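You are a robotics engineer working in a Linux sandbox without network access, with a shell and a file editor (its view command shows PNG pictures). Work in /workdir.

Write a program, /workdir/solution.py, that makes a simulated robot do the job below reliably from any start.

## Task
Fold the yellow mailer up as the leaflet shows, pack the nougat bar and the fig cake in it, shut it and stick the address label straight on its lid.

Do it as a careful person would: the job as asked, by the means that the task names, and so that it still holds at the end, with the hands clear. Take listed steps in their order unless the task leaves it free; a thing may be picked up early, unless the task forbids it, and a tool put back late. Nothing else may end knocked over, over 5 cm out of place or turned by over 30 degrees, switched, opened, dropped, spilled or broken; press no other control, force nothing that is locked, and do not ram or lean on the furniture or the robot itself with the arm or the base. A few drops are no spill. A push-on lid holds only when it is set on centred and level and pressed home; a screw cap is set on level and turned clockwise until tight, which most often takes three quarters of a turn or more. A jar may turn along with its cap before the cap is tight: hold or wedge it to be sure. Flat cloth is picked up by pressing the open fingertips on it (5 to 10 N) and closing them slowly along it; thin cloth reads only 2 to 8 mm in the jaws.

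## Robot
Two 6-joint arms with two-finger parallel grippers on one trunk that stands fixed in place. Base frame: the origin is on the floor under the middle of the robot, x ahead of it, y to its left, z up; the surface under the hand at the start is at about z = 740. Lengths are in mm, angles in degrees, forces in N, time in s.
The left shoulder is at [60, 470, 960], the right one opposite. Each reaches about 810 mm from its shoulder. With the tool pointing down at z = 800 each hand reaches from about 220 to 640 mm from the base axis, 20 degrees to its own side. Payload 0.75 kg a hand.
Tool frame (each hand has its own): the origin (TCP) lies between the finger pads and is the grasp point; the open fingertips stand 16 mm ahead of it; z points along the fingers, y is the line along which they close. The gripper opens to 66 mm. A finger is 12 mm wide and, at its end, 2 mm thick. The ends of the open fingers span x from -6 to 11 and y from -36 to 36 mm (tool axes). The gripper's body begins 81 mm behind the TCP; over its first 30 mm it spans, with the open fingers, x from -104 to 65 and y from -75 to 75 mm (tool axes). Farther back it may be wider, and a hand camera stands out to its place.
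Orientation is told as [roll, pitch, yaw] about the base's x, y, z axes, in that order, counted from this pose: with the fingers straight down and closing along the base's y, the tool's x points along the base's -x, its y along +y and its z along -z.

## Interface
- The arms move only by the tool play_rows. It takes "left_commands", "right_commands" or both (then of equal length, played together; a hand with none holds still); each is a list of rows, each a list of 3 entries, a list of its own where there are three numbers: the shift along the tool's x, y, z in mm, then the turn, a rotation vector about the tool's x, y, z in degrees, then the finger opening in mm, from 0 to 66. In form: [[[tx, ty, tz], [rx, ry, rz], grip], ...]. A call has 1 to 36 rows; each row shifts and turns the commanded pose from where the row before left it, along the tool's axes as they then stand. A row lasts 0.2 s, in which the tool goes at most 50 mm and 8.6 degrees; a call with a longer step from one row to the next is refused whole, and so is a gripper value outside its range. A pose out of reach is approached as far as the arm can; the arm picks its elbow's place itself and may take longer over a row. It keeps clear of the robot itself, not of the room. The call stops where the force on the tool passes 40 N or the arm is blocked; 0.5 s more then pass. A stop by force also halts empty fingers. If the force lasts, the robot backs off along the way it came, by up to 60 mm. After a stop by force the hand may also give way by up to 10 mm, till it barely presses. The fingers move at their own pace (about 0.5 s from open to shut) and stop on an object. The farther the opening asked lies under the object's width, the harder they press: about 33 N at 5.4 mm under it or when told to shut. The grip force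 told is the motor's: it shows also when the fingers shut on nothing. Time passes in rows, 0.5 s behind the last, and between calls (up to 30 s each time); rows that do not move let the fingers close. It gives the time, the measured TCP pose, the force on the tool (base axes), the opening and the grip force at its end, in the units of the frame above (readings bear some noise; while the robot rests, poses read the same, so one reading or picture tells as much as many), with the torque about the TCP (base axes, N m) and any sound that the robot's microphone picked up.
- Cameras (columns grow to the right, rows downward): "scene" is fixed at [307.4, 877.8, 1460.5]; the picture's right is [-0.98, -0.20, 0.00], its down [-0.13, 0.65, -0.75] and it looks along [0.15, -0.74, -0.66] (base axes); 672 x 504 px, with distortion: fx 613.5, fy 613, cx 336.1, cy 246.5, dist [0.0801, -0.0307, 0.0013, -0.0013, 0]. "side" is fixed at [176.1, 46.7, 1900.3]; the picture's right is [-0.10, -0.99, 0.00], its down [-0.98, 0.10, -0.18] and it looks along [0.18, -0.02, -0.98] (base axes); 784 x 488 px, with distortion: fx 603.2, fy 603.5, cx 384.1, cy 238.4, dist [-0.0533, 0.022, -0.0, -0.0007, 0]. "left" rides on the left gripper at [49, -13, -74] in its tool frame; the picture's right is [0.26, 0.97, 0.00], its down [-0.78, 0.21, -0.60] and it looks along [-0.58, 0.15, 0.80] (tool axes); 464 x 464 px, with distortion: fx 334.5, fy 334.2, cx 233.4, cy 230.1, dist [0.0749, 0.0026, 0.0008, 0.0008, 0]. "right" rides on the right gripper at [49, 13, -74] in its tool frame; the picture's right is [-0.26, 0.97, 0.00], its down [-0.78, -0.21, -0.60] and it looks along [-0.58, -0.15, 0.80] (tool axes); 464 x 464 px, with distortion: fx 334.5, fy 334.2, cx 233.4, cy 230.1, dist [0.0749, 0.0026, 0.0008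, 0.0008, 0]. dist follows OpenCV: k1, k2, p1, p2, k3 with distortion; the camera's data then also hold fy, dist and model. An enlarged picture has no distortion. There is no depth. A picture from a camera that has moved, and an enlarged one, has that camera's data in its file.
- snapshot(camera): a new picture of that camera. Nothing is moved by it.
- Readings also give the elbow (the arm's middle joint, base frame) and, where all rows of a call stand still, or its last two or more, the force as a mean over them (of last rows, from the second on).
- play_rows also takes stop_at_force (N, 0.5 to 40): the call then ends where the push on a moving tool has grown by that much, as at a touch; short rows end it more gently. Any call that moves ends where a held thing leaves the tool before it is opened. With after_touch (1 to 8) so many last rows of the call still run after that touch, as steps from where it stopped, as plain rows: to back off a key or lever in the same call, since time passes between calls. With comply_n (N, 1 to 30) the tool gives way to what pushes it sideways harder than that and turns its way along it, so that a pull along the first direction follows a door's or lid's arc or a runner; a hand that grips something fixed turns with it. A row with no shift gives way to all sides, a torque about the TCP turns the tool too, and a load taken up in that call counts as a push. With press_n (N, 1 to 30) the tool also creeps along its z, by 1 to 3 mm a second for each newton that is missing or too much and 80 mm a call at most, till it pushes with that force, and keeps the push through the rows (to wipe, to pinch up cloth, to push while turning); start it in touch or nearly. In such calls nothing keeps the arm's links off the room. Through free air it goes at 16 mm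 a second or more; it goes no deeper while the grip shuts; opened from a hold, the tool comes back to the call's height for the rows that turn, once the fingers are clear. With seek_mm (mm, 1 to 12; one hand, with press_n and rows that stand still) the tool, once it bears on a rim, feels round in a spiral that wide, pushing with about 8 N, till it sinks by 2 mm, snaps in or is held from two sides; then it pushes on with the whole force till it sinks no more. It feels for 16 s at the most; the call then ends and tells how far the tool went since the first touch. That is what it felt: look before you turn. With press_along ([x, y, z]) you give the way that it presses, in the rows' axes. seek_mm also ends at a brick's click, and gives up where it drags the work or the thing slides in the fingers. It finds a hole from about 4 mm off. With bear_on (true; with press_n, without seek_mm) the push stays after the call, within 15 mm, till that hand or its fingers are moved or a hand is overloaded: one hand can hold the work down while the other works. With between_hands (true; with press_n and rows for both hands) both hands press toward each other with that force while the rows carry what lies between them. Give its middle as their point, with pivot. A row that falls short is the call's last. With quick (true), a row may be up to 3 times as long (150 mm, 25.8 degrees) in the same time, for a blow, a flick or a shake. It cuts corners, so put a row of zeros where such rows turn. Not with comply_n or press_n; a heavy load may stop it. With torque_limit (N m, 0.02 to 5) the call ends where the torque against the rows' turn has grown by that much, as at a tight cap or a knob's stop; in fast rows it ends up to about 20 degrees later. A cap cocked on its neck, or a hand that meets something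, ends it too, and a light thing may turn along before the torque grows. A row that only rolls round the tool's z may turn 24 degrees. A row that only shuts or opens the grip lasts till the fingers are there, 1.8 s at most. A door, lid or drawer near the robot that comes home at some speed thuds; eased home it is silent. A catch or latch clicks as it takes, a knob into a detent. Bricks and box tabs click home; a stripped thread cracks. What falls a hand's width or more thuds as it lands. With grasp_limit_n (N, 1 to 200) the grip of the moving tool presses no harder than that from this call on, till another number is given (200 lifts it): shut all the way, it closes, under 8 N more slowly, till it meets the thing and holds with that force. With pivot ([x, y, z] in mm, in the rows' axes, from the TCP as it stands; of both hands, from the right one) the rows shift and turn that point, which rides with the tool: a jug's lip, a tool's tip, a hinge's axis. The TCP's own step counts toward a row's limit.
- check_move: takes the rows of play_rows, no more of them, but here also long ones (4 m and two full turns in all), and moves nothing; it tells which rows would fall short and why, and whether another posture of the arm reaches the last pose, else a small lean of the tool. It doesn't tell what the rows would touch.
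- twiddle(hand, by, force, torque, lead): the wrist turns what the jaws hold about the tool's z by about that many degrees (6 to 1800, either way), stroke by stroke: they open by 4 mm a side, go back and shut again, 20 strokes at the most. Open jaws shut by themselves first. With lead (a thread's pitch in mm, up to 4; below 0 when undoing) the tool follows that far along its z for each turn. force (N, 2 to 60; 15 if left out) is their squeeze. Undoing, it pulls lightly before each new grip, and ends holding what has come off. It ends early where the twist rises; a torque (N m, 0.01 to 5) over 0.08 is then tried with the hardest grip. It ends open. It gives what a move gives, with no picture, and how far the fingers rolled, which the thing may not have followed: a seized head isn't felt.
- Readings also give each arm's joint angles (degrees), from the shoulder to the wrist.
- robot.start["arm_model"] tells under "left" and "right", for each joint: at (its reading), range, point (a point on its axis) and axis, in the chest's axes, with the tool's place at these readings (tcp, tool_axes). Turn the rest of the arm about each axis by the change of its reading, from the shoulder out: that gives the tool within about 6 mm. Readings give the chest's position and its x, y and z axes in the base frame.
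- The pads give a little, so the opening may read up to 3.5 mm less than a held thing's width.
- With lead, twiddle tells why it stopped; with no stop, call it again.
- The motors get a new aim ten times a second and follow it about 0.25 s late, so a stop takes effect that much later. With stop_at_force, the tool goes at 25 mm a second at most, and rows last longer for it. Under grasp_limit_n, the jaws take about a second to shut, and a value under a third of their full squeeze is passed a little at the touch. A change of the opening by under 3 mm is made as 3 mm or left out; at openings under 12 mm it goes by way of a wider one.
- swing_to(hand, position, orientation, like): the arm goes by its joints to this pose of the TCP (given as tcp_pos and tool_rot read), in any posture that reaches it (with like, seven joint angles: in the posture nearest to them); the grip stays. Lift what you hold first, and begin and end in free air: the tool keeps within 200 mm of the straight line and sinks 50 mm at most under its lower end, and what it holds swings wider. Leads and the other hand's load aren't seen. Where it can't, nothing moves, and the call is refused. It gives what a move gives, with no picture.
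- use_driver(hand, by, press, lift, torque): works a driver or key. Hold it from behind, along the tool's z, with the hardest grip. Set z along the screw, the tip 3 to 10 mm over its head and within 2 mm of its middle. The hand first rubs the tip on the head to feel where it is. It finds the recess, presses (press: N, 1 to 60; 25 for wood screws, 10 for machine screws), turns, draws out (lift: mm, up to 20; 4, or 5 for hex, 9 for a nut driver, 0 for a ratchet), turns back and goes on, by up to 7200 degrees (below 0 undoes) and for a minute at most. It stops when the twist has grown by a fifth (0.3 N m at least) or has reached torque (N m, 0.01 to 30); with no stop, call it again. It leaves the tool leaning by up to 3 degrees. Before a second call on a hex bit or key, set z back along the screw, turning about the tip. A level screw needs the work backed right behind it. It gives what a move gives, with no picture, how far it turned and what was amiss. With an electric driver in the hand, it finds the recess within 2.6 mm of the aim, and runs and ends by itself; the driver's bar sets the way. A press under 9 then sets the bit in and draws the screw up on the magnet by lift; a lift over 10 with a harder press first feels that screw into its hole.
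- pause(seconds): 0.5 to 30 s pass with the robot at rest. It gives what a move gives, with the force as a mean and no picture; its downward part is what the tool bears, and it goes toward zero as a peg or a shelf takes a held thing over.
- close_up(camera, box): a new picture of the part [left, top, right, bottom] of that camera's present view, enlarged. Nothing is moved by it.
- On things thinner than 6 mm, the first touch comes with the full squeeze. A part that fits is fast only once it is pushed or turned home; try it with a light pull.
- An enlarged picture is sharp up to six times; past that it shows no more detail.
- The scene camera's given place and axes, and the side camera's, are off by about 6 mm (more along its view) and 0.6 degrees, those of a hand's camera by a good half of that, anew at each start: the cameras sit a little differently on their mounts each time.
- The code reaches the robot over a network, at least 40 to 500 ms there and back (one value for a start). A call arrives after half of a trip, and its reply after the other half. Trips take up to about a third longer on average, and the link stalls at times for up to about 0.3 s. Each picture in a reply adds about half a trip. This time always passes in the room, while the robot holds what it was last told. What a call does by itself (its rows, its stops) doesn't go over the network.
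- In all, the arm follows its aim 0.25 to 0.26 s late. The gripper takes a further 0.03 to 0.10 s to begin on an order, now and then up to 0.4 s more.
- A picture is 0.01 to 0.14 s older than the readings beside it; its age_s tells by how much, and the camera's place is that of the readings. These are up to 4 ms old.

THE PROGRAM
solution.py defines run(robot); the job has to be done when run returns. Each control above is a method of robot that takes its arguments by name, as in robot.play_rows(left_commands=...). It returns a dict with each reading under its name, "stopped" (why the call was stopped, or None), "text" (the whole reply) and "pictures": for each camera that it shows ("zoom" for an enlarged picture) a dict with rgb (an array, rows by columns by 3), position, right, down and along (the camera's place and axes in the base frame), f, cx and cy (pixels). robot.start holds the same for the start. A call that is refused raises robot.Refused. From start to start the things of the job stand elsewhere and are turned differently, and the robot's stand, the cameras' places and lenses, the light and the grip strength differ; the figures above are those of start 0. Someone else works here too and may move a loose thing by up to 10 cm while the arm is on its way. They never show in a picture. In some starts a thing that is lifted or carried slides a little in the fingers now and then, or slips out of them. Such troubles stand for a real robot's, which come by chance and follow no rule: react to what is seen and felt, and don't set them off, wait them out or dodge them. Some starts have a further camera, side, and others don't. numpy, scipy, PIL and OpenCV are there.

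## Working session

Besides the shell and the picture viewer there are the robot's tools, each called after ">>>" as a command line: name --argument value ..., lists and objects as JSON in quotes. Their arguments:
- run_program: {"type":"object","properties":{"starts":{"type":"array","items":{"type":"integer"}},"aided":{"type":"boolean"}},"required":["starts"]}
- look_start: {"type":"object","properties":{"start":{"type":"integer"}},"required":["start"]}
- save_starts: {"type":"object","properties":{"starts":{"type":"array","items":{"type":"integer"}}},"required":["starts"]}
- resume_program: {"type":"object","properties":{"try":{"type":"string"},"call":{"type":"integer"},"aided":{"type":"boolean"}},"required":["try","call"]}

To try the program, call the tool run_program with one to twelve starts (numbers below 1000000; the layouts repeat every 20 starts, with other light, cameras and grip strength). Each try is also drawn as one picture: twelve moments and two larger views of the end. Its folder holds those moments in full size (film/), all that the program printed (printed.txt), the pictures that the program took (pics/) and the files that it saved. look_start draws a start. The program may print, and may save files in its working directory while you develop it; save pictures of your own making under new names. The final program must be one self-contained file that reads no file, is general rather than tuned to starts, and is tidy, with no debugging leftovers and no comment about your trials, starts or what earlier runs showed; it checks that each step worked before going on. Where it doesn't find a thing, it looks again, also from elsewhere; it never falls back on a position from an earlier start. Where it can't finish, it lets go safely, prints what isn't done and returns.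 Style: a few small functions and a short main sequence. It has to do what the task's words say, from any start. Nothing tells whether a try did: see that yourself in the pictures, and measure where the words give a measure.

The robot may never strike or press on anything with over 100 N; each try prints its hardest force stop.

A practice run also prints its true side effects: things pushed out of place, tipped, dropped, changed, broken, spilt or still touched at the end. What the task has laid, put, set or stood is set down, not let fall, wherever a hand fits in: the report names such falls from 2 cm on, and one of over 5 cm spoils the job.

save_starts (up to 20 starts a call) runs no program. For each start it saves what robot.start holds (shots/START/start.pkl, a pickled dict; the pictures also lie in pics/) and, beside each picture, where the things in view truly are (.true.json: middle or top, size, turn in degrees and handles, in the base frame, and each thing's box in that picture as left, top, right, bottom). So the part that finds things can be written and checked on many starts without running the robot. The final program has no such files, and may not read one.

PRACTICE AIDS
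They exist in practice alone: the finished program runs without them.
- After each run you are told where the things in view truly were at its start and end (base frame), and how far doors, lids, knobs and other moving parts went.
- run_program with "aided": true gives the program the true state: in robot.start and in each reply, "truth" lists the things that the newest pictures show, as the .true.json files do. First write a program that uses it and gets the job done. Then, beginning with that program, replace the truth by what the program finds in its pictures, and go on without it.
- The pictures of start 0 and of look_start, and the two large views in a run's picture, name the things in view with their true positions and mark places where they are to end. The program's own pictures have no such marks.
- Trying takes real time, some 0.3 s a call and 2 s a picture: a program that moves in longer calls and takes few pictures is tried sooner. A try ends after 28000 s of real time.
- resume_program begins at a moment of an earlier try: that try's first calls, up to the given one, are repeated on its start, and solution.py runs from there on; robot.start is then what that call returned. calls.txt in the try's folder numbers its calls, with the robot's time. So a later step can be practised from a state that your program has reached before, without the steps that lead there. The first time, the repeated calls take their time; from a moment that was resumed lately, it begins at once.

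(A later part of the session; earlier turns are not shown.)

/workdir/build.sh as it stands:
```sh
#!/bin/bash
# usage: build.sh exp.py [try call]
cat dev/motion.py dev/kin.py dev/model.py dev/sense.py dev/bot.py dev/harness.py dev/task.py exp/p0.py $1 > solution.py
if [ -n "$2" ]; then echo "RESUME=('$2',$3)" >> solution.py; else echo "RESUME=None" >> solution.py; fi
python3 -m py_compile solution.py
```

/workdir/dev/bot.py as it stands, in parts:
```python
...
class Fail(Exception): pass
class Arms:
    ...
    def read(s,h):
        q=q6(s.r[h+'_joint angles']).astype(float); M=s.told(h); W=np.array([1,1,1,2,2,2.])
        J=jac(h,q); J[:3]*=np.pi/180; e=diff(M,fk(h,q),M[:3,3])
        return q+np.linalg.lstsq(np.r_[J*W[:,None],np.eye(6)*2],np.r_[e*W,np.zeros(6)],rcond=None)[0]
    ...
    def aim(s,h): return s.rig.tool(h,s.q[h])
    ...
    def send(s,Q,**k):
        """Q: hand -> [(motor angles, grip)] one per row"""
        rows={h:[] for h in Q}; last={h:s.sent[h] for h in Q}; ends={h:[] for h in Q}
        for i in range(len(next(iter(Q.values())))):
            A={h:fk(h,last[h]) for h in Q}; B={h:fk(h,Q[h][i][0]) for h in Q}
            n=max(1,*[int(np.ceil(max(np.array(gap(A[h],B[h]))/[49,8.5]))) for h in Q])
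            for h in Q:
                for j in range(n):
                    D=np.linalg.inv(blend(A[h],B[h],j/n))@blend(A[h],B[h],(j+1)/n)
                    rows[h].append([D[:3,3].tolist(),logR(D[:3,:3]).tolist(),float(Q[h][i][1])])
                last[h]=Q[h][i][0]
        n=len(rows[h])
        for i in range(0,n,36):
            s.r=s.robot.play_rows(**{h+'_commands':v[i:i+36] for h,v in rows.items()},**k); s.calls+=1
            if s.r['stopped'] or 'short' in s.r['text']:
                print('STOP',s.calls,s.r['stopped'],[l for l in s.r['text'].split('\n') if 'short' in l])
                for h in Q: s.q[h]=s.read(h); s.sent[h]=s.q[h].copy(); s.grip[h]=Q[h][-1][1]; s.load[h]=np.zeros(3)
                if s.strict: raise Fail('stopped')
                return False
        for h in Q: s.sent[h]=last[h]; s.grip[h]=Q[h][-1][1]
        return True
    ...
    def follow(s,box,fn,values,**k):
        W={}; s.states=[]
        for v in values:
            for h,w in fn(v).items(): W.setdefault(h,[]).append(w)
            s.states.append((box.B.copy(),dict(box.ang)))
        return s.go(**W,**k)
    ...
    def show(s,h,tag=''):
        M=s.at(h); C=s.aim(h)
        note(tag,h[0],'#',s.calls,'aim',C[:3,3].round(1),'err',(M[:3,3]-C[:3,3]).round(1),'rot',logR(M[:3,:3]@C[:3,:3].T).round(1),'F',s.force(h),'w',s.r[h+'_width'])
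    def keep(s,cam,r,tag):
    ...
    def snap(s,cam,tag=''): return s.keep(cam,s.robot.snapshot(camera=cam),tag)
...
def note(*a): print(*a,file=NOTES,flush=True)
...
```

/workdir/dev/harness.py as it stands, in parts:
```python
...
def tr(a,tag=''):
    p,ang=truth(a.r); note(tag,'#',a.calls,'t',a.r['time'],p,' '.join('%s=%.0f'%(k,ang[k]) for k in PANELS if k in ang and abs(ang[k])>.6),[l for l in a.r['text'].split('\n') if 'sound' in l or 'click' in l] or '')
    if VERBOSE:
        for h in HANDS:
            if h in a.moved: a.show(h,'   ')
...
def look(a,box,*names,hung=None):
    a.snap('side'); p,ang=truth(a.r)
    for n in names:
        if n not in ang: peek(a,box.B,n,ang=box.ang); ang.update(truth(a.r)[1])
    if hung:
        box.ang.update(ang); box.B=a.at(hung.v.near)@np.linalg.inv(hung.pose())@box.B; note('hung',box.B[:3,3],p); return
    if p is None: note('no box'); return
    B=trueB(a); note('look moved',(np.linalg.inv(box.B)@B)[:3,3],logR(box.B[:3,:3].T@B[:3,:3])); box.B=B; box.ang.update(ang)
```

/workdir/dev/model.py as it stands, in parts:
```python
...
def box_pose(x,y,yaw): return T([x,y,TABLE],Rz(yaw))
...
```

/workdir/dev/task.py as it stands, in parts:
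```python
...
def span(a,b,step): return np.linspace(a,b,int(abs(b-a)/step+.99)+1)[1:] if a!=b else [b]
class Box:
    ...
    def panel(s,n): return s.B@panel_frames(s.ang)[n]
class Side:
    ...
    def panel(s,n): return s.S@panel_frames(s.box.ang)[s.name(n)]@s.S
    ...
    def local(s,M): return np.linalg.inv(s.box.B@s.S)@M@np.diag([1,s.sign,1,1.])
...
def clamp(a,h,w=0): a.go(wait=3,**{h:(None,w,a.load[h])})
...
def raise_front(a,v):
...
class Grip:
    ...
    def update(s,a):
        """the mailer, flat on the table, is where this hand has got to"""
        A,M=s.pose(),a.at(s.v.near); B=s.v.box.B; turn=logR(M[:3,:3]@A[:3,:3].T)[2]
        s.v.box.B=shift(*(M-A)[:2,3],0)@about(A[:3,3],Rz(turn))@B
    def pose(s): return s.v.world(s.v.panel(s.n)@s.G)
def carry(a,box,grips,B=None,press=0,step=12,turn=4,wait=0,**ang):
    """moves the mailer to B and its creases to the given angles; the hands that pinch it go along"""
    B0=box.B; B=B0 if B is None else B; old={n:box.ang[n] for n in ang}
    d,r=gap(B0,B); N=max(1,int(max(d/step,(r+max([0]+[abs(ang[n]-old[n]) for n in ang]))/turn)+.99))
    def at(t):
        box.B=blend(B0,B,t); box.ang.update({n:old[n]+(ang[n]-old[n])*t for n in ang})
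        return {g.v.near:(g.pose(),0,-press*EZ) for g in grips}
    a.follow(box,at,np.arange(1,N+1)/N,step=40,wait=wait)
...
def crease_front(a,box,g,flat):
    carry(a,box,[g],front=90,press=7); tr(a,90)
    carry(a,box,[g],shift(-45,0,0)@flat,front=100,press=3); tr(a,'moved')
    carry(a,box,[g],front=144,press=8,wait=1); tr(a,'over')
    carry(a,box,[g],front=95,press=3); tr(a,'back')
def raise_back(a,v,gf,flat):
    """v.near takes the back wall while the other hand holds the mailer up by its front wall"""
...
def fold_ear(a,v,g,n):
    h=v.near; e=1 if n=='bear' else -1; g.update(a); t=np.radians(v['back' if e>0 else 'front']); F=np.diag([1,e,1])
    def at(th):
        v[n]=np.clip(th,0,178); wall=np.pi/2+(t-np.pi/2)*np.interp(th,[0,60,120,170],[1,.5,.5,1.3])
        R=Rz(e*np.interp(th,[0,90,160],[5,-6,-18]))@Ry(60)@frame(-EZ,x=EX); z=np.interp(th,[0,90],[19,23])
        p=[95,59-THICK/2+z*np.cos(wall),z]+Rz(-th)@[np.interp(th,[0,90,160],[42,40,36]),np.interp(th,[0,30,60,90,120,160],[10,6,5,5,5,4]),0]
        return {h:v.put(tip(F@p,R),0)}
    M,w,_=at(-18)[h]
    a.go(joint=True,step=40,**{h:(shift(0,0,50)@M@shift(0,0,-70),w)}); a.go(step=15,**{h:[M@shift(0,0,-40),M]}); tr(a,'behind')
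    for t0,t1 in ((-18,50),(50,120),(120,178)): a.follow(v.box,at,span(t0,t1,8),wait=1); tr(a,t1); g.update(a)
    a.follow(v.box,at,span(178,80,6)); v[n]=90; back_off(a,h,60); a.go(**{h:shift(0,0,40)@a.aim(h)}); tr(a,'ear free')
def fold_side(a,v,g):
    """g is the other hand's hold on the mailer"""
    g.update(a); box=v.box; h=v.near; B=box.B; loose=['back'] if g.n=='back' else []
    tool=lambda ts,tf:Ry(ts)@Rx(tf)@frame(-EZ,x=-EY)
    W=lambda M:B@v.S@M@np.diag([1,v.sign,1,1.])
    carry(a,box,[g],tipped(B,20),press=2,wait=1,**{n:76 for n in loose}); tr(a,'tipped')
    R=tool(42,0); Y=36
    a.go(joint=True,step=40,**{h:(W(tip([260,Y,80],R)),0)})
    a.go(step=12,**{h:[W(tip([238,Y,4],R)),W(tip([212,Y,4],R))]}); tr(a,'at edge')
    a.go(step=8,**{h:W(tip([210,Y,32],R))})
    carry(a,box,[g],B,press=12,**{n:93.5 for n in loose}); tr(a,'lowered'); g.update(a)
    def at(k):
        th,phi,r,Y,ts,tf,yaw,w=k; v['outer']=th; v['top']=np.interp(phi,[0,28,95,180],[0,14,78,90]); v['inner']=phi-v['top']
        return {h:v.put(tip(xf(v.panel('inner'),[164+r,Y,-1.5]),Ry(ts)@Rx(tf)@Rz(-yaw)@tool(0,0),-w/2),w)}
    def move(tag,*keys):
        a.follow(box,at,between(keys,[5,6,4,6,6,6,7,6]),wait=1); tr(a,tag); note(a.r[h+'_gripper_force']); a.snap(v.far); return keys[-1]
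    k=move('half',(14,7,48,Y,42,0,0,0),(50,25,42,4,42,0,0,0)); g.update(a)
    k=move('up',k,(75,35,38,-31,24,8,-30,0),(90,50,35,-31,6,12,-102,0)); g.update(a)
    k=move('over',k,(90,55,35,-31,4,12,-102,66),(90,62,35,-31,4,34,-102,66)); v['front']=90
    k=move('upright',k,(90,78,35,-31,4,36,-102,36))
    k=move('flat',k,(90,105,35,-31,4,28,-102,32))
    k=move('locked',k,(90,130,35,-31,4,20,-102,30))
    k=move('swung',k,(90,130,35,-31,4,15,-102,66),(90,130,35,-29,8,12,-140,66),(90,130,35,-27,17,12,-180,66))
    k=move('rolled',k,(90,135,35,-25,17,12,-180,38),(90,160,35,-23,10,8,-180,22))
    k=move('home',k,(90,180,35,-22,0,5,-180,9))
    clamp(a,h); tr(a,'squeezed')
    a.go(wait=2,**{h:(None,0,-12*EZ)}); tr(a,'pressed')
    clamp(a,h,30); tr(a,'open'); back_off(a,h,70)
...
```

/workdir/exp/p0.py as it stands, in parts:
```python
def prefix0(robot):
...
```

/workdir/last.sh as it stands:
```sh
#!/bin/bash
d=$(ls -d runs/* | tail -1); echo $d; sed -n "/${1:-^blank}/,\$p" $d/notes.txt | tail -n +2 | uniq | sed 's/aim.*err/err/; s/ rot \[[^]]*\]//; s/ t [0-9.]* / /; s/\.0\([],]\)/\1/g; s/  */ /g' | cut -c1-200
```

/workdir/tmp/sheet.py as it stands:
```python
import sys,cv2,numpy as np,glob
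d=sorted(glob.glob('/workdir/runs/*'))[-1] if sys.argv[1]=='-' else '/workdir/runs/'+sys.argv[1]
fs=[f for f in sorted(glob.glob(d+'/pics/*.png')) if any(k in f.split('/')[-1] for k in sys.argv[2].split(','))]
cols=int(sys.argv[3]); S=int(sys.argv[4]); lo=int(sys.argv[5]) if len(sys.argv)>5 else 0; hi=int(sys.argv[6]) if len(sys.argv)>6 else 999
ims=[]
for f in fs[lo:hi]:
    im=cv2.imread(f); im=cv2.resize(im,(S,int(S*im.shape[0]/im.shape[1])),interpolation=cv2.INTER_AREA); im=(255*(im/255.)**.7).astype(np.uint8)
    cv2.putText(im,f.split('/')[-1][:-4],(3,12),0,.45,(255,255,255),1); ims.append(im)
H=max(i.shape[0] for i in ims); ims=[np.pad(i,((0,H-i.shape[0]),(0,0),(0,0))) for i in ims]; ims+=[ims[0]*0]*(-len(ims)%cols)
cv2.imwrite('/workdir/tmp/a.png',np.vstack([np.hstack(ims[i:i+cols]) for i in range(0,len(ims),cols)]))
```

```bash
cd /workdir && ./last.sh '^half'; python3 tmp/sheet.py - right 5 256
```

```text
runs/037_start11
 l # 79 err [-0.2 0.3 -2.5] F [-5.3 7.7 -0.7] w 1.7
 r # 79 err [2.4 0.4 0.1] F [14.7 6.7 -4.2] w 2.0
down # 80 ([385, 31, 742], -90, 0) front=94 back=77 fearR=-1 wingR=1 fearL=-1 
 l # 80 err [-0.1 -0.2 -1.2] F [-10.7 13.9 8.1] w 2.0
 r # 80 err [ 0.3 -1.2 -1.8] F [ 7.3 1.1 -0.1] w 2.0
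alone # 83 ([386, 31, 742], -90, 0) front=74 back=78 fearR=-1 wingR=1 
 l # 83 err [-0.5 0.1 1. ] F [ 8.6 -2.6 1.3] w 23.8
over # 84 ([386, 31, 741], -90, 0) front=74 back=106 fearR=-1 wingR=1 
 r # 84 err [ 0.3 -0.8 -1.1] F [4.7 1.1 1.4] w 2.0
back # 87 ([446, 34, 742], -90, 0) front=73 back=89 outerR=1 fearR=-1 wingR=1 
 r # 87 err [-3.4 2.6 -1.2] F [-10.6 -2.7 16.8] w 2.0
look moved [-1.7 -5.5 0. ] [0. 0. 0.]
walls # 90 ([446, 34, 742], -90, 0) front=73 back=89 outerR=1 fearR=-1 wingR=1 
 r # 90 err [-3.4 2.6 -1.2] F [-10.6 -2.7 16.8] w 2.0
behind # 92 ([447, 34, 742], -90, 0) back=89 outerR=1 wingR=1 fearL=-1 
 l # 92 err [ 2.4 -0.5 -0.3] F [-4.3 2.6 6.2] w 0.0
50 # 93 ([447, 34, 742], -90, 0) back=89 outerR=1 wingR=1 fearL=51 
 l # 93 err [ 1.6 -0.8 -0.3] F [-8.5 3.1 6.7] w 0.0
120 # 94 ([447, 34, 742], -90, 0) front=71 back=89 outerR=1 wingR=1 fearL=116 
 l # 94 err [ 1.7 0.3 -0.8] F [-8.2 5. 5.5] w 0.0
178 # 95 ([446, 34, 742], -89, 0) front=66 back=89 outerR=1 wingR=1 fearL=168 
 l # 95 err [ 3.4 0.1 -0.6] F [10.4 -3.6 -8.1] w 0.0
ear free # 98 ([446, 34, 742], -89, 0) back=89 outerR=1 wingR=1 fearL=88 
 l # 98 err [ 0.6 -0.3 1.2] F [ 8.4 -3.5 -7. ] w 0.0
look moved [ 0.1 -0.6 0. ] [0. 0. 1.]
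fear # 100 ([446, 34, 742], -89, 0) back=89 outerR=1 wingR=1 fearL=88 
 l # 100 err [ 0.6 -0.3 1.2] F [ 8.4 -3.5 -7. ] w 0.0
behind # 102 ([446, 34, 742], -89, 0) back=89 outerR=1 wingR=1 
 l # 102 err [ 2.1 -1.5 -1.1] F [-10.2 4. 6.9] w 0.0
50 # 103 ([445, 33, 742], -89, 0) back=89 outerR=1 wingR=1 bearL=41 fearL=88 
 l # 103 err [ 2.8 0.4 -2.8] F [ 9.5 -0.1 -8.6] w 0.0
120 # 104 ([445, 33, 742], -89, 0) back=89 outerR=1 wingR=1 bearL=119 fearL=88 
 l # 104 err [ 0.8 0.8 -2.3] F [ 3.7 -0.5 -6.4] w 0.0
178 # 105 ([449, 35, 742], -91, 0) back=88 outerR=1 wingR=1 bearL=169 fearL=88 
 l # 105 err [-0.3 -1. -3. ] F [-11.2 6.6 5.2] w 0.0
ear free # 108 ([448, 34, 742], -91, 0) back=88 outerR=1 wingR=1 bearL=90 fearL=88 
 l # 108 err [ 0.4 -0.6 -0.3] F [ 9.1 -3.1 -6.9] w 0.0
look moved [-0.5 0.1 0. ] [ 0. 0. -0.8]
ears # 110 ([448, 34, 742], -91, 0) back=88 outerR=1 wingR=1 bearL=90 fearL=88 
 l # 110 err [ 0.4 -0.6 -0.3] F [ 9.1 -3.1 -6.9] w 0.0
tipped # 111 ([442, 34, 759], -90, 17) back=79 wingR=1 bearL=90 
 r # 111 err [-0.6 0.2 -5.7] F [12.3 5.8 -6.5] w 2.0
at edge # 113 ([444, 32, 760], -90, 17) back=78 wingR=1 bearL=90 
 l # 113 err [ 4.3 3. -1.7] F [-8.4 7.1 5. ] w 0.0
lowered # 115 ([443, 31, 742], -89, 0) back=91 wingR=1 outerL=10 topL=10 innerL=9 bearL=90 
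 r # 115 err [-1.5 -1.3 -0.7] F [-14. -12.2 22.9] w 2.0
half # 116 ([440, 29, 742], -87, 0) back=91 wingR=1 outerL=52 topL=10 innerL=9 bearL=90 fearL=88 
 l # 116 err [ 1.9 0.5 -0.9] F [11.9 -1.8 -5.3] w 0.0
25.2
up # 118 ([440, 30, 741], -86, 0) back=91 wingR=1 outerL=90 topL=33 innerL=12 bearL=90 fearL=95 
 l # 118 err [ 5.4 3.9 -3.2] F [-4.1 8.1 2.9] w 0.0
25.3
over # 120 ([442, 31, 741], -87, 0) front=63 back=91 wingR=1 outerL=90 topL=46 innerL=12 bearL=90 fearL=98 
 l # 120 err [4.2 0.3 1.5] F [-1.3 1.8 11.5] w 65.6
0.1
upright # 122 ([442, 31, 742], -87, 0) front=64 back=91 wingR=1 outerL=90 topL=48 innerL=33 bearL=91 fearL=99 
 l # 122 err [ 2.9 -1. -1.4] F [-5.1 6. 5.7] w 36.0
0.0
flat # 124 ([442, 31, 741], -87, 0) front=64 back=91 wingR=1 outerL=91 topL=34 innerL=70 bearL=103 fearL=96 
 l # 124 err [ 4.2 -2. 3.1] F [-7.3 10.9 9.9] w 33.7
1.3
locked # 126 ([443, 31, 742], -88, 0) front=64 back=91 wingR=1 outerL=91 topL=23 innerL=90 bearL=117 fearL=94 
 l # 126 err [ 3.8 -5.6 12.5] F [-14.3 14.3 17.7] w 34.3
14.8
swung # 128 ([459, 47, 742], -100, 0) front=44 back=92 bearR=-4 wingR=1 outerL=22 topL=25 innerL=51 bearL=90 fearL=29 
 l # 128 err [ 0.3 -1.6 3.5] F [-1.8 -1.9 1.6] w 66.0
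0.1
rolled # 130 ([446, 39, 742], -92, 0) front=58 back=91 bearR=-1 wingR=1 outerL=38 topL=20 innerL=43 bearL=90 fearL=55 
 l # 130 err [ 0.6 -0.3 -4. ] F [-7.8 8.8 2.8] w 22.1
0.1
home # 132 ([446, 39, 742], -91, 0) front=58 back=92 bearR=-1 wingR=1 outerL=38 topL=20 innerL=43 bearL=90 fearL=58 
 l # 132 err [ 1. 0.4 -3.6] F [-8.2 9.5 2.8] w 8.5
0.1
squeezed # 134 ([446, 39, 742], -91, 0) front=58 back=92 bearR=-1 wingR=1 outerL=38 topL=20 innerL=43 bearL=90 fearL=58 
 l # 134 err [ 1. 0.5 -3.4] F [-8.2 9.3 2.3] w 0.0
pressed # 135 ([446, 39, 741], -91, 0) front=58 back=92 bearR=-1 wingR=1 outerL=35 topL=21 innerL=45 bearL=90 fearL=58 
 l # 135 err [ -3.6 3.4 -17.9] F [-2. 2.5 2.8] w 0.0
open # 136 ([446, 39, 741], -91, 0) front=58 back=92 bearR=-1 wingR=1 outerL=29 topL=21 innerL=45 bearL=90 fearL=46 
 l # 136 err [ -4.3 2.8 -18.3] F [ 1.6 -1.8 3.3] w 29.9
side # 139 ([446, 39, 742], -91, 0) back=92 bearR=-1 wingR=1 outerL=38 topL=21 innerL=45 bearL=90 fearL=58 wingL=-1 
 l # 139 err [ 1.3 -3.4 -4.8] F [ 0.4 0.7 -5.4] w 29.9
```

View /workdir/tmp/a.png

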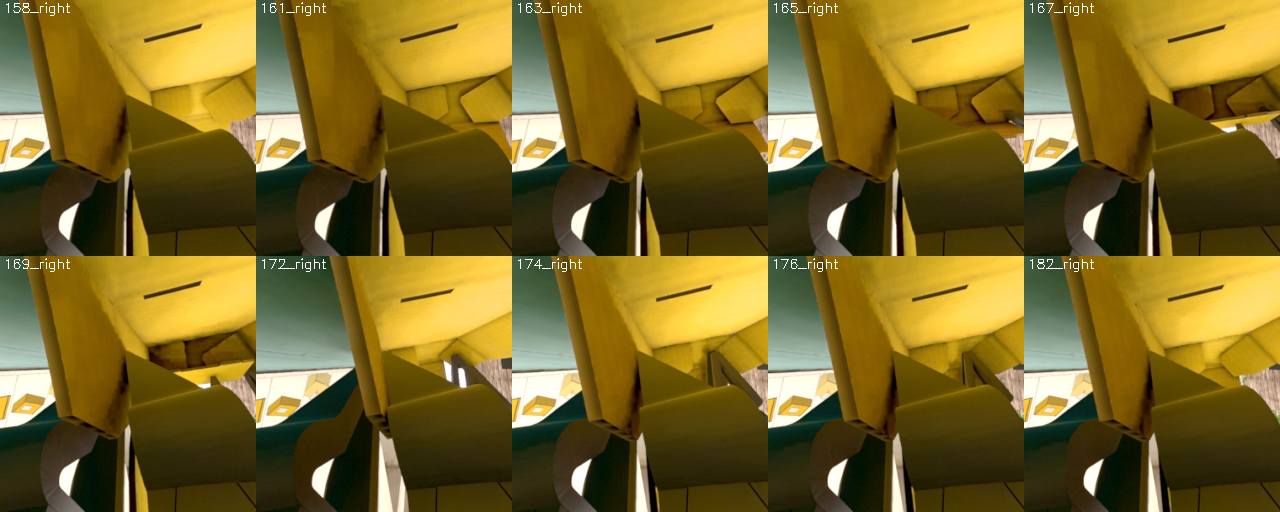

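```bash
cd /workdir && python3 - <<'P'
s=open('dev/task.py').read()
i=s.index("    k=move('up'"); j=s.index("    clamp(a,h); tr(a,'squeezed')")
s=s[:i]+'''    k=move('up',k,(75,35,38,-34,24,8,-30,0),(90,48,35,-34,6,12,-98,0)); g.update(a)
    k=move('over',k,(90,52,35,-34,4,12,-98,66),(90,60,35,-34,4,38,-98,66)); v['front']=90
    k=move('upright',k,(90,76,35,-34,4,42,-98,34))
    k=move('flat',k,(90,105,35,-34,4,30,-98,29))
    k=move('locked',k,(90,130,35,-34,4,20,-98,27))
    k=move('swung',k,(90,130,35,-34,4,15,-98,60),(90,130,35,-32,8,12,-140,62),(90,130,35,-30,17,12,-180,60))
    k=move('rolled',k,(90,135,35,-28,17,12,-180,38),(90,160,35,-26,10,6,-180,22))
    k=move('home',k,(90,180,35,-25,0,2,-180,9))
'''+s[j:]
s=s.replace("""    for t0,t1 in ((-18,50),(50,120),(120,178)): a.follow(v.box,at,span(t0,t1,8),wait=1); tr(a,t1); g.update(a)
    a.follow(v.box,at,span(178,80,6)); v[n]=90;""","""    a.follow(v.box,at,span(-18,146,8),wait=1); tr(a,'ear in')
    a.follow(v.box,at,span(146,66,6)); v[n]=80;""")
s=s.replace("note(a.r[h+'_gripper_force']); ","")
open('dev/task.py','w').write(s)
s=open('dev/bot.py').read()
s=s.replace("'w',s.r[h+'_width'])","'w',s.r[h+'_width'],s.r[h+'_gripper_force'])")
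open('dev/bot.py','w').write(s)
P
cat > exp/e17.py <<'E'
def main(robot):
    a,box,L,R=prefix0(robot); flat=box_pose(390,30,-90)
    g=raise_front(a,L); crease_front(a,box,g,flat)
    gb=raise_back(a,R,g,flat); a.snap('scene'); a.snap('side'); tr(a,'walls')
    fold_ear(a,L,gb,'fear'); fold_ear(a,L,gb,'bear'); a.snap('right'); tr(a,'ears')
    fold_side(a,L,gb); a.snap('scene'); a.snap('right'); tr(a,'side')
E
cat > last.sh <<'E'
#!/bin/bash
# notes of the last run from the LAST line matching the pattern
d=$(ls -d runs/* | tail -1); echo $d; n=$(grep -n "${1:-^blank}" $d/notes.txt | tail -1 | cut -d: -f1); tail -n +$((n+1)) $d/notes.txt | uniq | sed 's/ \([lr]\) # [0-9]* aim.*err/\1/; s/ rot \[[^]]*\]//; s/ t [0-9.]* / /; s/\.0\([],]\)/\1/g; s/ wingR=1\b//; s/ [a-zA-Z]*=-\?1\b//g; s/  */ /g' | cut -c1-200 | sed ':a;N;$!ba;s/\n \([lr] \[\)/ | \1/g'
E
./build.sh exp/e17.py 032_start11 90
```

```text
(no output)
```

>>> resume_program --try "032_start11" --call 90 --aided true

```text
start 11: the program ran to its end; ended at 280 s after 42 calls; force stops 0; side effects: sweets box back is still touched; picture: runs/038_start11/film.png
truly, at the start (base frame, mm): yellow mailer middle [333.0, -6.0, 741.0], turned -96.0 degrees; nougat bar middle [501.0, 412.0, 748.0], turned 69.0 degrees; yellow mailer inside top [337.0, -7.0, 743.0], turned -96.0 degrees; fig cake middle [291.0, 330.0, 749.0], turned 147.0 degrees; address label middle [477.0, -396.0, 816.0], turned -68.0 degrees; yellow mailer left inner wall middle [353.0, 186.0, 741.0], turned to 0.0 degrees (shut 90.0, open 0.0); yellow mailer left wall top middle [349.0, 154.0, 741.0], turned to 0.0 degrees (shut 90.0, open 0.0); yellow mailer left outer wall middle [346.0, 121.0, 741.0], turned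 to -0.0 degrees (shut 90.0, open 0.0); yellow mailer left back ear middle [432.0, 105.0, 741.0], turned to 0.0 degrees (shut 90.0, open 0.0); yellow mailer right outer wall middle [319.0, -134.0, 741.0], turned to -0.0 degrees (shut 90.0, open 0.0); yellow mailer right wall top middle [316.0, -166.0, 741.0], turned to 0.0 degrees (shut 90.0, open 0.0); yellow mailer right back ear middle [407.0, -136.0, 741.0], turned to 0.0 degrees (shut 90.0, open 0.0); yellow mailer left front ear middle [258.0, 123.0, 741.0], turned to -0.0 degrees (shut 90.0, open 0.0); yellow mailer right inner wall middle [313.0, -198.0, 741.0], turned to 0.0 degrees (shut 90.0, open 0.0); yellow mailer right front ear middle [233.0, -118.0, 741.0], turned to -0.0 degrees (shut 90.0, open 0.0); yellow mailer back wall middle [421.0, -16.0, 741.0], turned to -0.0 degrees (shut 90.0, open 0.0)
truly, at the end (base frame, mm): yellow mailer middle [443.0, 35.0, 742.0], turned -89.0 degrees; nougat bar middle [501.0, 412.0, 748.0], turned 69.0 degrees; yellow mailer inside top [447.0, 35.0, 743.0], turned -89.0 degrees; fig cake middle [291.0, 330.0, 749.0], turned 147.0 degrees; address label middle [477.0, -396.0, 816.0], turned -68.0 degrees; yellow mailer right back ear middle [504.0, -85.0, 770.0], turned to 0.4 degrees (shut 90.0, open 0.0); yellow mailer right outer wall middle [446.0, -93.0, 742.0], turned to 0.4 degrees (shut 90.0, open 0.0); yellow mailer right lid wing middle [500.0, -73.0, 859.0], turned to 1.2 degrees (shut 90.0, open 0.0); yellow mailer left front ear middle [384.0, 146.0, 776.0], turned to 48.5 degrees (shut 90.0, open 0.0); yellow mailer left lid wing middle [497.0, 145.0, 859.0], turned to -0.5 degrees (shut 90.0, open 0.0); yellow mailer back wall middle [502.0,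 36.0, 771.0], turned to 91.8 degrees (shut 90.0, open 0.0); yellow mailer right wall top middle [446.0, -126.0, 742.0], turned to 0.0 degrees (shut 90.0, open 0.0); yellow mailer left back ear middle [474.0, 137.0, 769.0], turned to 76.7 degrees (shut 90.0, open 0.0); yellow mailer left outer wall middle [441.0, 163.0, 743.0], turned to 2.9 degrees (shut 90.0, open 0.0); yellow mailer lid middle [499.0, 36.0, 858.0], turned to 0.0 degrees (shut 90.0, open 0.0); yellow mailer right inner wall middle [447.0, -158.0, 742.0], turned to 0.0 degrees (shut 90.0, open 0.0)
truly, parts that move: yellow mailer left inner wall turns from 90 (shut) to 0 (open) degrees: 0 at the start, -1.2 to 10.2 on the way, -1.2 at the end; yellow mailer left wall top turns from 90 (shut) to 0 (open) degrees: 0 at the start, -0.4 to 22.3 on the way, 22.3 at the end; yellow mailer left outer wall turns from 90 (shut) to 0 (open) degrees: -0 at the start, -0 to 9.7 on the way, 2.9 at the end; yellow mailer left back ear turns from 90 (shut) to 0 (open) degrees: 0 at the start, 0 to 149 on the way, 76.7 at the end; yellow mailer right outer wall turns from 90 (shut) to 0 (open) degrees: -0 at the start, -0 to 0.7 on the way, 0.4 at the end; yellow mailer right wall top turns from 90 (shut) to 0 (open) degrees: 0 at the start, 0 to 0 on the way, 0 at the end; yellow mailer right back ear turns from 90 (shut) to 0 (open) degrees: 0 at the start, 0 to 0.4 on the way, 0.4 at the end; yellow mailer left front ear turns from 90 (shut) to 0 (open) degrees: -0 at the start, -1.2 to 140.6 on the way, 48.5 at the end
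```

```bash
cd /workdir && ./last.sh '^walls'
```

```text
runs/038_start11
 r [-3.4 2.6 -1.2] F [-10.6 -2.7 16.8] w 2.0 31.6
behind # 92 ([447, 34, 742], -90, 0) back=89  | l [ 1.8 -0.7 0.3] F [-4.4 2.6 6.3] w 0.0 25.3
ear in # 93 ([446, 34, 742], -90, 0) front=68 back=89 fearL=141  | l [ 1.9 -1. 0.6] F [-8. 4.7 6.4] w 0.0 25.2
ear free # 96 ([446, 34, 742], -90, 0) back=89 fearL=72  | l [-0.7 0.6 -1.5] F [ 8.8 -2.7 -7. ] w 0.0 25.0
behind # 98 ([446, 34, 742], -90, 0) back=89  | l [ 1.1 -1.9 -2.7] F [-10.7 3. 5.6] w 0.0 24.8
ear in # 99 ([445, 33, 742], -89, 0) back=89 bearL=149 fearL=72  | l [ 0.7 -0.1 -2.4] F [-8.7 5.4 5.7] w 0.0 25.0
ear free # 102 ([445, 33, 742], -89, 0) back=89 bearL=77  | l [-0.2 0.1 -1.3] F [ 8.1 -3.3 -7.3] w 0.0 25.4
ears # 103 ([445, 33, 742], -89, 0) back=89 bearL=77  | l [-0.2 0.1 -1.3] F [ 8.1 -3.3 -7.3] w 0.0 25.4
tipped # 104 ([440, 34, 759], -90, 17) back=79 bearL=77  | r [-1.3 0.3 -5.2] F [11.8 5.2 -6.7] w 2.0 32.0
at edge # 106 ([441, 32, 760], -90, 17) back=79 bearL=77  | l [ 3.2 3.5 -1.8] F [-8.5 7.4 4.6] w 0.0 24.9
lowered # 108 ([440, 32, 742], -88, 0) back=90 outerL=10 topL=11 innerL=10 bearL=76  | r [-1.5 0.4 -0.6] F [-12.4 -10. 21.4] w 2.0 31.5
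half # 109 ([439, 32, 742], -87, 0) back=90 outerL=3 topL=22 bearL=77 fearL=72  | l [-0.8 -0.7 -1.4] F [ 9.2 -3.1 -5.9] w 0.0 25.2
up # 111 ([440, 33, 742], -87, 0) front=68 back=91 outerL=3 bearL=77 fearL=72  | l [ 1.1 1.2 -1.8] F [-6. 8. 1.6] w 0.0 24.6
over # 113 ([440, 33, 741], -88, 0) front=82 back=91 outerL=3 bearL=77 fearL=72  | l [ 8.5 2. 15.9] F [-2.4 7.9 22.4] w 64.6 0.1
upright # 115 ([441, 33, 741], -88, 0) front=86 back=91 outerL=3 bearL=77 fearL=72  | l [4.3 2.3 3.5] F [-4.4 11.7 7.6] w 34.0 0.0
flat # 117 ([441, 33, 742], -88, 0) front=70 back=91 outerL=3 bearL=77 fearL=72  | l [ 1.5 -0.5 -0.9] F [-5.8 8.2 3.3] w 28.2 0.1
locked # 119 ([441, 33, 742], -88, 0) front=67 back=91 outerL=3 topL=22 bearL=77 fearL=72  | l [ 1. 0.8 -1.2] F [-6.5 8.8 3.2] w 27.9 0.1
swung # 121 ([444, 35, 742], -89, 0) front=56 back=92 outerL=3 topL=22 bearL=77 fearL=38  | l [1.3 0.2 0.3] F [ 6.4 -5.9 -3.3] w 59.5 0.2
rolled # 123 ([443, 35, 742], -89, 0) front=57 back=92 outerL=3 topL=22 bearL=77 fearL=48  | l [ 0.7 0.8 -2.6] F [-8.5 7.2 1.7] w 21.8 0.2
home # 125 ([443, 35, 742], -89, 0) front=57 back=92 outerL=3 topL=22 bearL=77 fearL=48  | l [ 0.5 0.5 -2. ] F [-5.2 6.6 2. ] w 9.5 0.1
squeezed # 127 ([443, 35, 742], -89, 0) front=57 back=92 outerL=3 topL=22 bearL=77 fearL=48  | l [ 0.5 0.6 -1.5] F [-7.6 8.7 2.2] w 0.0 22.4
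pressed # 128 ([443, 35, 742], -89, 0) front=57 back=92 outerL=3 topL=22 bearL=77 fearL=48  | l [ -4. 3.7 -16.6] F [-0.2 0.7 3.5] w 0.0 22.2
open # 129 ([443, 35, 742], -89, 0) front=57 back=92 outerL=3 topL=22 bearL=77 fearL=43  | l [ -4.5 3.6 -17. ] F [ 1.2 -0.6 3.2] w 29.9 0.0
side # 132 ([443, 35, 742], -89, 0) back=92 outerL=3 bearL=77 fearL=48  | l [ 0.2 1. -3.5] F [-0.6 0.8 -6.8] w 29.9 0.0
```

```bash
cd /workdir
python3 - <<'P'
s=open('dev/task.py').read()
s=s.replace("**{n:93.5 for n in loose}); tr(a,'lowered'); g.update(a)","**{n:80 for n in loose}); tr(a,'lowered'); look(a,box); g.renew(a)")
s=s.replace("(50,25,42,4,42,0,0,0)); g.update(a)","(60,28,42,-6,42,0,0,0)); look(a,box); g.renew(a)\n    carry(a,box,[g],press=12,**{n:91 for n in loose}); tr(a,'wall'); look(a,box)")
s=s.replace("(90,48,35,-34,6,12,-98,0)); g.update(a)","(90,48,35,-34,6,12,-98,0)); look(a,box)")
s=s.replace("    def pose(s): return","    def renew(s,a): s.G=np.linalg.inv(s.v.panel(s.n))@s.v.local(a.aim(s.v.near))\n    def pose(s): return")
s=s.replace("g.update(a); box=v.box; h=v.near; B=box.B; loose","box=v.box; look(a,box); g.renew(a); h=v.near; B=box.B; loose")
open('dev/task.py','w').write(s)
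s=open('dev/harness.py').read()
s=s.replace("note('look moved',","note('   moved',")
open('dev/harness.py','w').write(s)
P
./build.sh exp/e17.py 038_start11 103
```

```text
(no output)
```

>>> resume_program --try "038_start11" --call 103 --aided true

```text
start 11: the program ran to its end; ended at 278 s after 26 calls; force stops 0; side effects: sweets box back is still touched; sweets box left side is still touched; sweets box left inner is still touched; picture: runs/039_start11/film.png
truly, at the start (base frame, mm): yellow mailer middle [333.0, -6.0, 741.0], turned -96.0 degrees; nougat bar middle [501.0, 412.0, 748.0], turned 69.0 degrees; yellow mailer inside top [337.0, -7.0, 743.0], turned -96.0 degrees; fig cake middle [291.0, 330.0, 749.0], turned 147.0 degrees; address label middle [477.0, -396.0, 816.0], turned -68.0 degrees; yellow mailer left inner wall middle [353.0, 186.0, 741.0], turned to 0.0 degrees (shut 90.0, open 0.0); yellow mailer left wall top middle [349.0, 154.0, 741.0], turned to 0.0 degrees (shut 90.0, open 0.0); yellow mailer left outer wall middle [346.0, 121.0, 741.0], turned to -0.0 degrees (shut 90.0, open 0.0); yellow mailer left back ear middle [432.0, 105.0, 741.0], turned to 0.0 degrees (shut 90.0, open 0.0); yellow mailer right outer wall middle [319.0, -134.0, 741.0], turned to -0.0 degrees (shut 90.0, open 0.0); yellow mailer right wall top middle [316.0, -166.0, 741.0], turned to 0.0 degrees (shut 90.0, open 0.0); yellow mailer right back ear middle [407.0, -136.0, 741.0], turned to 0.0 degrees (shut 90.0, open 0.0); yellow mailer left front ear middle [258.0, 123.0, 741.0], turned to -0.0 degrees (shut 90.0, open 0.0); yellow mailer right inner wall middle [313.0, -198.0, 741.0], turned to 0.0 degrees (shut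 90.0, open 0.0); yellow mailer right front ear middle [233.0, -118.0, 741.0], turned to -0.0 degrees (shut 90.0, open 0.0); yellow mailer back wall middle [421.0, -16.0, 741.0], turned to -0.0 degrees (shut 90.0, open 0.0)
truly, at the end (base frame, mm): yellow mailer middle [447.0, 25.0, 742.0], turned -89.0 degrees; nougat bar middle [501.0, 412.0, 748.0], turned 69.0 degrees; yellow mailer inside top [451.0, 25.0, 743.0], turned -89.0 degrees; fig cake middle [291.0, 330.0, 749.0], turned 147.0 degrees; address label middle [477.0, -396.0, 816.0], turned -68.0 degrees; yellow mailer left front ear middle [408.0, 119.0, 773.0], turned to 89.7 degrees (shut 90.0, open 0.0); yellow mailer right back ear middle [507.0, -95.0, 770.0], turned to 1.3 degrees (shut 90.0, open 0.0); yellow mailer left inner wall middle [445.0, 109.0, 776.0], turned to 94.3 degrees (shut 90.0, open 0.0); yellow mailer left outer wall middle [445.0, 124.0, 771.0], turned to 89.1 degrees (shut 90.0, open 0.0); yellow mailer left wall top middle [445.0, 121.0, 802.0], turned to 67.0 degrees (shut 90.0, open 0.0); yellow mailer left back ear middle [477.0, 121.0, 769.0], turned to 89.5 degrees (shut 90.0, open 0.0); yellow mailer right outer wall middle [450.0, -103.0, 742.0], turned to 0.0 degrees (shut 90.0, open 0.0); yellow mailer right lid wing middle [505.0, -82.0, 859.0], turned to 1.4 degrees (shut 90.0, open 0.0); yellow mailer back wall middle [505.0, 27.0, 771.0], turned to 91.5 degrees (shut 90.0, open 0.0); yellow mailer front wall middle [384.0, 24.0, 770.0], turned to 81.8 degrees (shut 90.0, open 0.0); yellow mailer right wall top middle [450.0, -136.0, 742.0], turned to 0.0 degrees (shut 90.0, open 0.0)
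truly, parts that move: yellow mailer left inner wall turns from 90 (shut) to 0 (open) degrees: 0 at the start, -0.1 to 94.3 on the way, 94.3 at the end; yellow mailer left wall top turns from 90 (shut) to 0 (open) degrees: 0 at the start, -0.2 to 71.2 on the way, 67 at the end; yellow mailer left outer wall turns from 90 (shut) to 0 (open) degrees: -0 at the start, -0 to 90.4 on the way, 89.1 at the end; yellow mailer left back ear turns from 90 (shut) to 0 (open) degrees: 0 at the start, 0 to 149 on the way, 89.5 at the end; yellow mailer right outer wall turns from 90 (shut) to 0 (open) degrees: -0 at the start, -0 to 0.7 on the way, 0 at the end; yellow mailer right wall top turns from 90 (shut) to 0 (open) degrees: 0 at the start, 0 to 0 on the way, 0 at the end; yellow mailer right back ear turns from 90 (shut) to 0 (open) degrees: 0 at the start, 0 to 1.3 on the way, 1.3 at the end; yellow mailer left front ear turns from 90 (shut) to 0 (open) degrees: -0 at the start, -1.2 to 140.6 on the way, 89.7 at the end
STOP 129 stopped in row 10 (left hand): the held thing left the tool; the commanded pose is now the measured one []
FAIL stopped
```

```bash
cd /workdir && ./last.sh '^ears'
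```

```text
runs/039_start11
 l [-0.2 0.1 -1.3] F [ 8.1 -3.3 -7.3] w 0.0 25.4
 moved [ 1. -1.7 0. ] [0. 0. 1.]
tipped # 105 ([443, 31, 760], -90, 18) back=79 bearL=77  | r [-1.8 -0.5 -5.9] F [12.1 5.9 -5.6] w 2.0 32.3
at edge # 107 ([444, 30, 760], -90, 18) back=79 bearL=77  | l [ 2.8 1.4 -1.7] F [-8.5 5.5 5.3] w 0.0 24.8
lowered # 109 ([442, 28, 742], -88, 0) back=78 outerL=10 topL=8 innerL=8 bearL=77  | r [-3.2 -1.9 -1.2] F [-16.4 -11.3 21.5] w 2.4 32.3
 moved [ 5. -2.1 0. ] [ 0. -0. 1.]
half # 111 ([438, 25, 742], -85, 0) back=77 outerL=62 topL=10 innerL=8 bearL=81 fearL=76  | l [ 0.9 1.4 -1.6] F [ 2.5 1.7 -6.5] w 0.0 24.9
 moved [ 2.8 -5.1 0. ] [0. 0. 3.]
wall # 114 ([440, 26, 742], -86, 0) back=92 outerL=64 topL=9 innerL=7 bearL=89 fearL=77  | r [-2.5 -0.3 -2.5] F [7.8 1.7 6.9] w 2.4 32.1
 moved [-0.8 2.1 0. ] [ 0. 0. -1.]
up # 116 ([440, 26, 741], -86, 0) back=92 outerL=90 topL=29 innerL=19 bearL=90 fearL=94 wingL=-4  | l [ 5. 4.7 -1.7] F [-7.1 12.2 1.2] w 0.0 24.7
 moved [0. 0. 0.] [0. 0. 0.]
over # 119 ([440, 26, 741], -86, 0) front=67 back=92 wingR=2 outerL=90 topL=36 innerL=22 bearL=90 fearL=95  | l [4. 3.5 1. ] F [1.2 0.8 5.2] w 66.0 0.3
upright # 121 ([443, 27, 741], -88, 0) front=89 back=92 wingR=2 outerL=90 topL=53 innerL=22 bearL=90 fearL=90  | l [1.5 1.1 0.8] F [-4.6 7.8 4.8] w 34.3 0.5
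flat # 123 ([444, 27, 741], -88, 0) front=87 back=92 wingR=2 outerL=90 topL=68 innerL=33 bearL=90 fearL=90  | l [ 1.2 -1.3 2.4] F [-7.3 8.3 7.2] w 28.9 0.7
locked # 125 ([444, 27, 741], -88, 0) front=87 back=92 wingR=2 outerL=90 topL=68 innerL=57 bearL=90 fearL=90  | l [ 1.8 -3.4 3.2] F [-6.6 7.6 5.9] w 26.5 1.1
swung # 127 ([444, 29, 741], -89, 0) front=82 back=92 outerL=88 topL=71 innerL=49 bearL=90 fearL=89  | l [ 0.5 -2.5 2.5] F [ 6.2 -8.7 -4. ] w 60.5 0.3
FAIL stopped
```

```bash
cd /workdir
python3 - <<'P'
s=open('dev/bot.py').read()
s=s.replace("if s.strict: raise Fail('stopped')","if s.strict and 'held thing' not in s.r['text']: raise Fail('stopped')")
open('dev/bot.py','w').write(s)
P
./build.sh exp/e17.py 039_start11 129
```

```text
(no output)
```

>>> resume_program --try "039_start11" --call 129 --aided true

```text
start 11: the program ran to its end; ended at 294 s after 9 calls; force stops 0; side effects: sweets box back is still touched; picture: runs/040_start11/film.png
truly, at the start (base frame, mm): yellow mailer middle [333.0, -6.0, 741.0], turned -96.0 degrees; nougat bar middle [501.0, 412.0, 748.0], turned 69.0 degrees; yellow mailer inside top [337.0, -7.0, 743.0], turned -96.0 degrees; fig cake middle [291.0, 330.0, 749.0], turned 147.0 degrees; address label middle [477.0, -396.0, 816.0], turned -68.0 degrees; yellow mailer left inner wall middle [353.0, 186.0, 741.0], turned to 0.0 degrees (shut 90.0, open 0.0); yellow mailer left wall top middle [349.0, 154.0, 741.0], turned to 0.0 degrees (shut 90.0, open 0.0); yellow mailer left outer wall middle [346.0, 121.0, 741.0], turned to -0.0 degrees (shut 90.0, open 0.0); yellow mailer left back ear middle [432.0, 105.0, 741.0], turned to 0.0 degrees (shut 90.0, open 0.0); yellow mailer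 right outer wall middle [319.0, -134.0, 741.0], turned to -0.0 degrees (shut 90.0, open 0.0); yellow mailer right wall top middle [316.0, -166.0, 741.0], turned to 0.0 degrees (shut 90.0, open 0.0); yellow mailer right back ear middle [407.0, -136.0, 741.0], turned to 0.0 degrees (shut 90.0, open 0.0); yellow mailer left front ear middle [258.0, 123.0, 741.0], turned to -0.0 degrees (shut 90.0, open 0.0); yellow mailer right inner wall middle [313.0, -198.0, 741.0], turned to 0.0 degrees (shut 90.0, open 0.0); yellow mailer right front ear middle [233.0, -118.0, 741.0], turned to -0.0 degrees (shut 90.0, open 0.0); yellow mailer back wall middle [421.0, -16.0, 741.0], turned to -0.0 degrees (shut 90.0, open 0.0)
truly, at the end (base frame, mm): yellow mailer middle [452.0, 27.0, 743.0], turned -91.0 degrees; nougat bar middle [501.0, 412.0, 748.0], turned 69.0 degrees; yellow mailer inside top [456.0, 27.0, 745.0], turned -91.0 degrees; fig cake middle [291.0, 330.0, 749.0], turned 147.0 degrees; address label middle [477.0, -396.0, 816.0], turned -68.0 degrees; yellow mailer right back ear middle [507.0, -95.0, 771.0], turned to 1.3 degrees (shut 90.0, open 0.0); yellow mailer left inner wall middle [452.0, 134.0, 808.0], turned to 65.4 degrees (shut 90.0, open 0.0); yellow mailer left front ear middle [410.0, 129.0, 778.0], turned to 74.6 degrees (shut 90.0, open 0.0); yellow mailer right outer wall middle [450.0, -101.0, 742.0], turned to 0.6 degrees (shut 90.0, open 0.0); yellow mailer right lid wing middle [503.0, -83.0, 860.0], turned to 1.4 degrees (shut 90.0, open 0.0); yellow mailer left wall top middle [452.0, 161.0, 794.0], turned to 40.6 degrees (shut 90.0, open 0.0); yellow mailer back wall middle [509.0, 26.0, 773.0], turned to 92.3 degrees (shut 90.0,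 open 0.0); yellow mailer right wall top middle [450.0, -134.0, 742.0], turned to 0.0 degrees (shut 90.0, open 0.0); yellow mailer left outer wall middle [453.0, 144.0, 767.0], turned to 51.5 degrees (shut 90.0, open 0.0); yellow mailer left lid wing middle [507.0, 134.0, 862.0], turned to -1.4 degrees (shut 90.0, open 0.0); yellow mailer left back ear middle [484.0, 122.0, 771.0], turned to 89.0 degrees (shut 90.0, open 0.0)
truly, parts that move: yellow mailer left inner wall turns from 90 (shut) to 0 (open) degrees: 0 at the start, -0.1 to 113.1 on the way, 65.4 at the end; yellow mailer left wall top turns from 90 (shut) to 0 (open) degrees: 0 at the start, -0.2 to 71.2 on the way, 40.6 at the end; yellow mailer left outer wall turns from 90 (shut) to 0 (open) degrees: -0 at the start, -0 to 90.4 on the way, 51.5 at the end; yellow mailer left back ear turns from 90 (shut) to 0 (open) degrees: 0 at the start, 0 to 90 on the way, 89 at the end; yellow mailer right outer wall turns from 90 (shut) to 0 (open) degrees: -0 at the start, -0 to 0.7 on the way, 0.6 at the end; yellow mailer right wall top turns from 90 (shut) to 0 (open) degrees: 0 at the start, 0 to 0 on the way, 0 at the end; yellow mailer right back ear turns from 90 (shut) to 0 (open) degrees: 0 at the start, 0 to 1.3 on the way, 1.3 at the end; yellow mailer left front ear turns from 90 (shut) to 0 (open) degrees: -0 at the start, -0 to 94.9 on the way, 74.6 at the end
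STOP 129 stopped in row 10 (left hand): the held thing left the tool; the commanded pose is now the measured one []
STOP 131 stopped in row 5 (left hand): the held thing left the tool; the commanded pose is now the measured one []
```

```bash
cd /workdir && ./last.sh '^swung'
```

```text
runs/040_start11
 l [ 0.5 -2.5 2.5] F [ 6.2 -8.7 -4. ] w 60.5 0.3
rolled # 129 ([447, 25, 742], -89, 0) front=82 back=92 outerL=89 topL=67 innerL=94 bearL=90 fearL=90  | l [0. 0. 0.] F [-3.9 4.1 -0.4] w 21.8 0.3
home # 131 ([448, 24, 742], -88, 0) front=83 back=92 outerL=90 topL=67 innerL=113 bearL=90 fearL=90  | l [0. 0. 0.] F [ 1.1 -1.8 0.6] w 9.2 3.7
squeezed # 133 ([448, 24, 742], -88, 0) front=83 back=92 outerL=90 topL=67 innerL=113 bearL=90 fearL=90  | l [ 0.2 -0. -0. ] F [-4.1 6.4 3.6] w 8.5 30.6
pressed # 134 ([448, 24, 742], -88, 0) front=83 back=92 outerL=90 topL=67 innerL=113 bearL=90 fearL=90  | l [ 0.3 -0.1 0.1] F [-8.7 10.8 17.8] w 8.2 31.2
open # 135 ([448, 24, 742], -89, 0) front=83 back=92 outerL=90 topL=66 innerL=104 bearL=90 fearL=90  | l [ -4.4 2.1 -13.7] F [-4.1 4.9 6.5] w 30.3 0.4
side # 138 ([452, 27, 743], -91, 1) back=92 outerL=52 topL=41 innerL=65 bearL=89 fearL=75  | l [-0.3 -1.4 -1.2] F [ 0. 0.8 -5.8] w 30.3 0.1
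```

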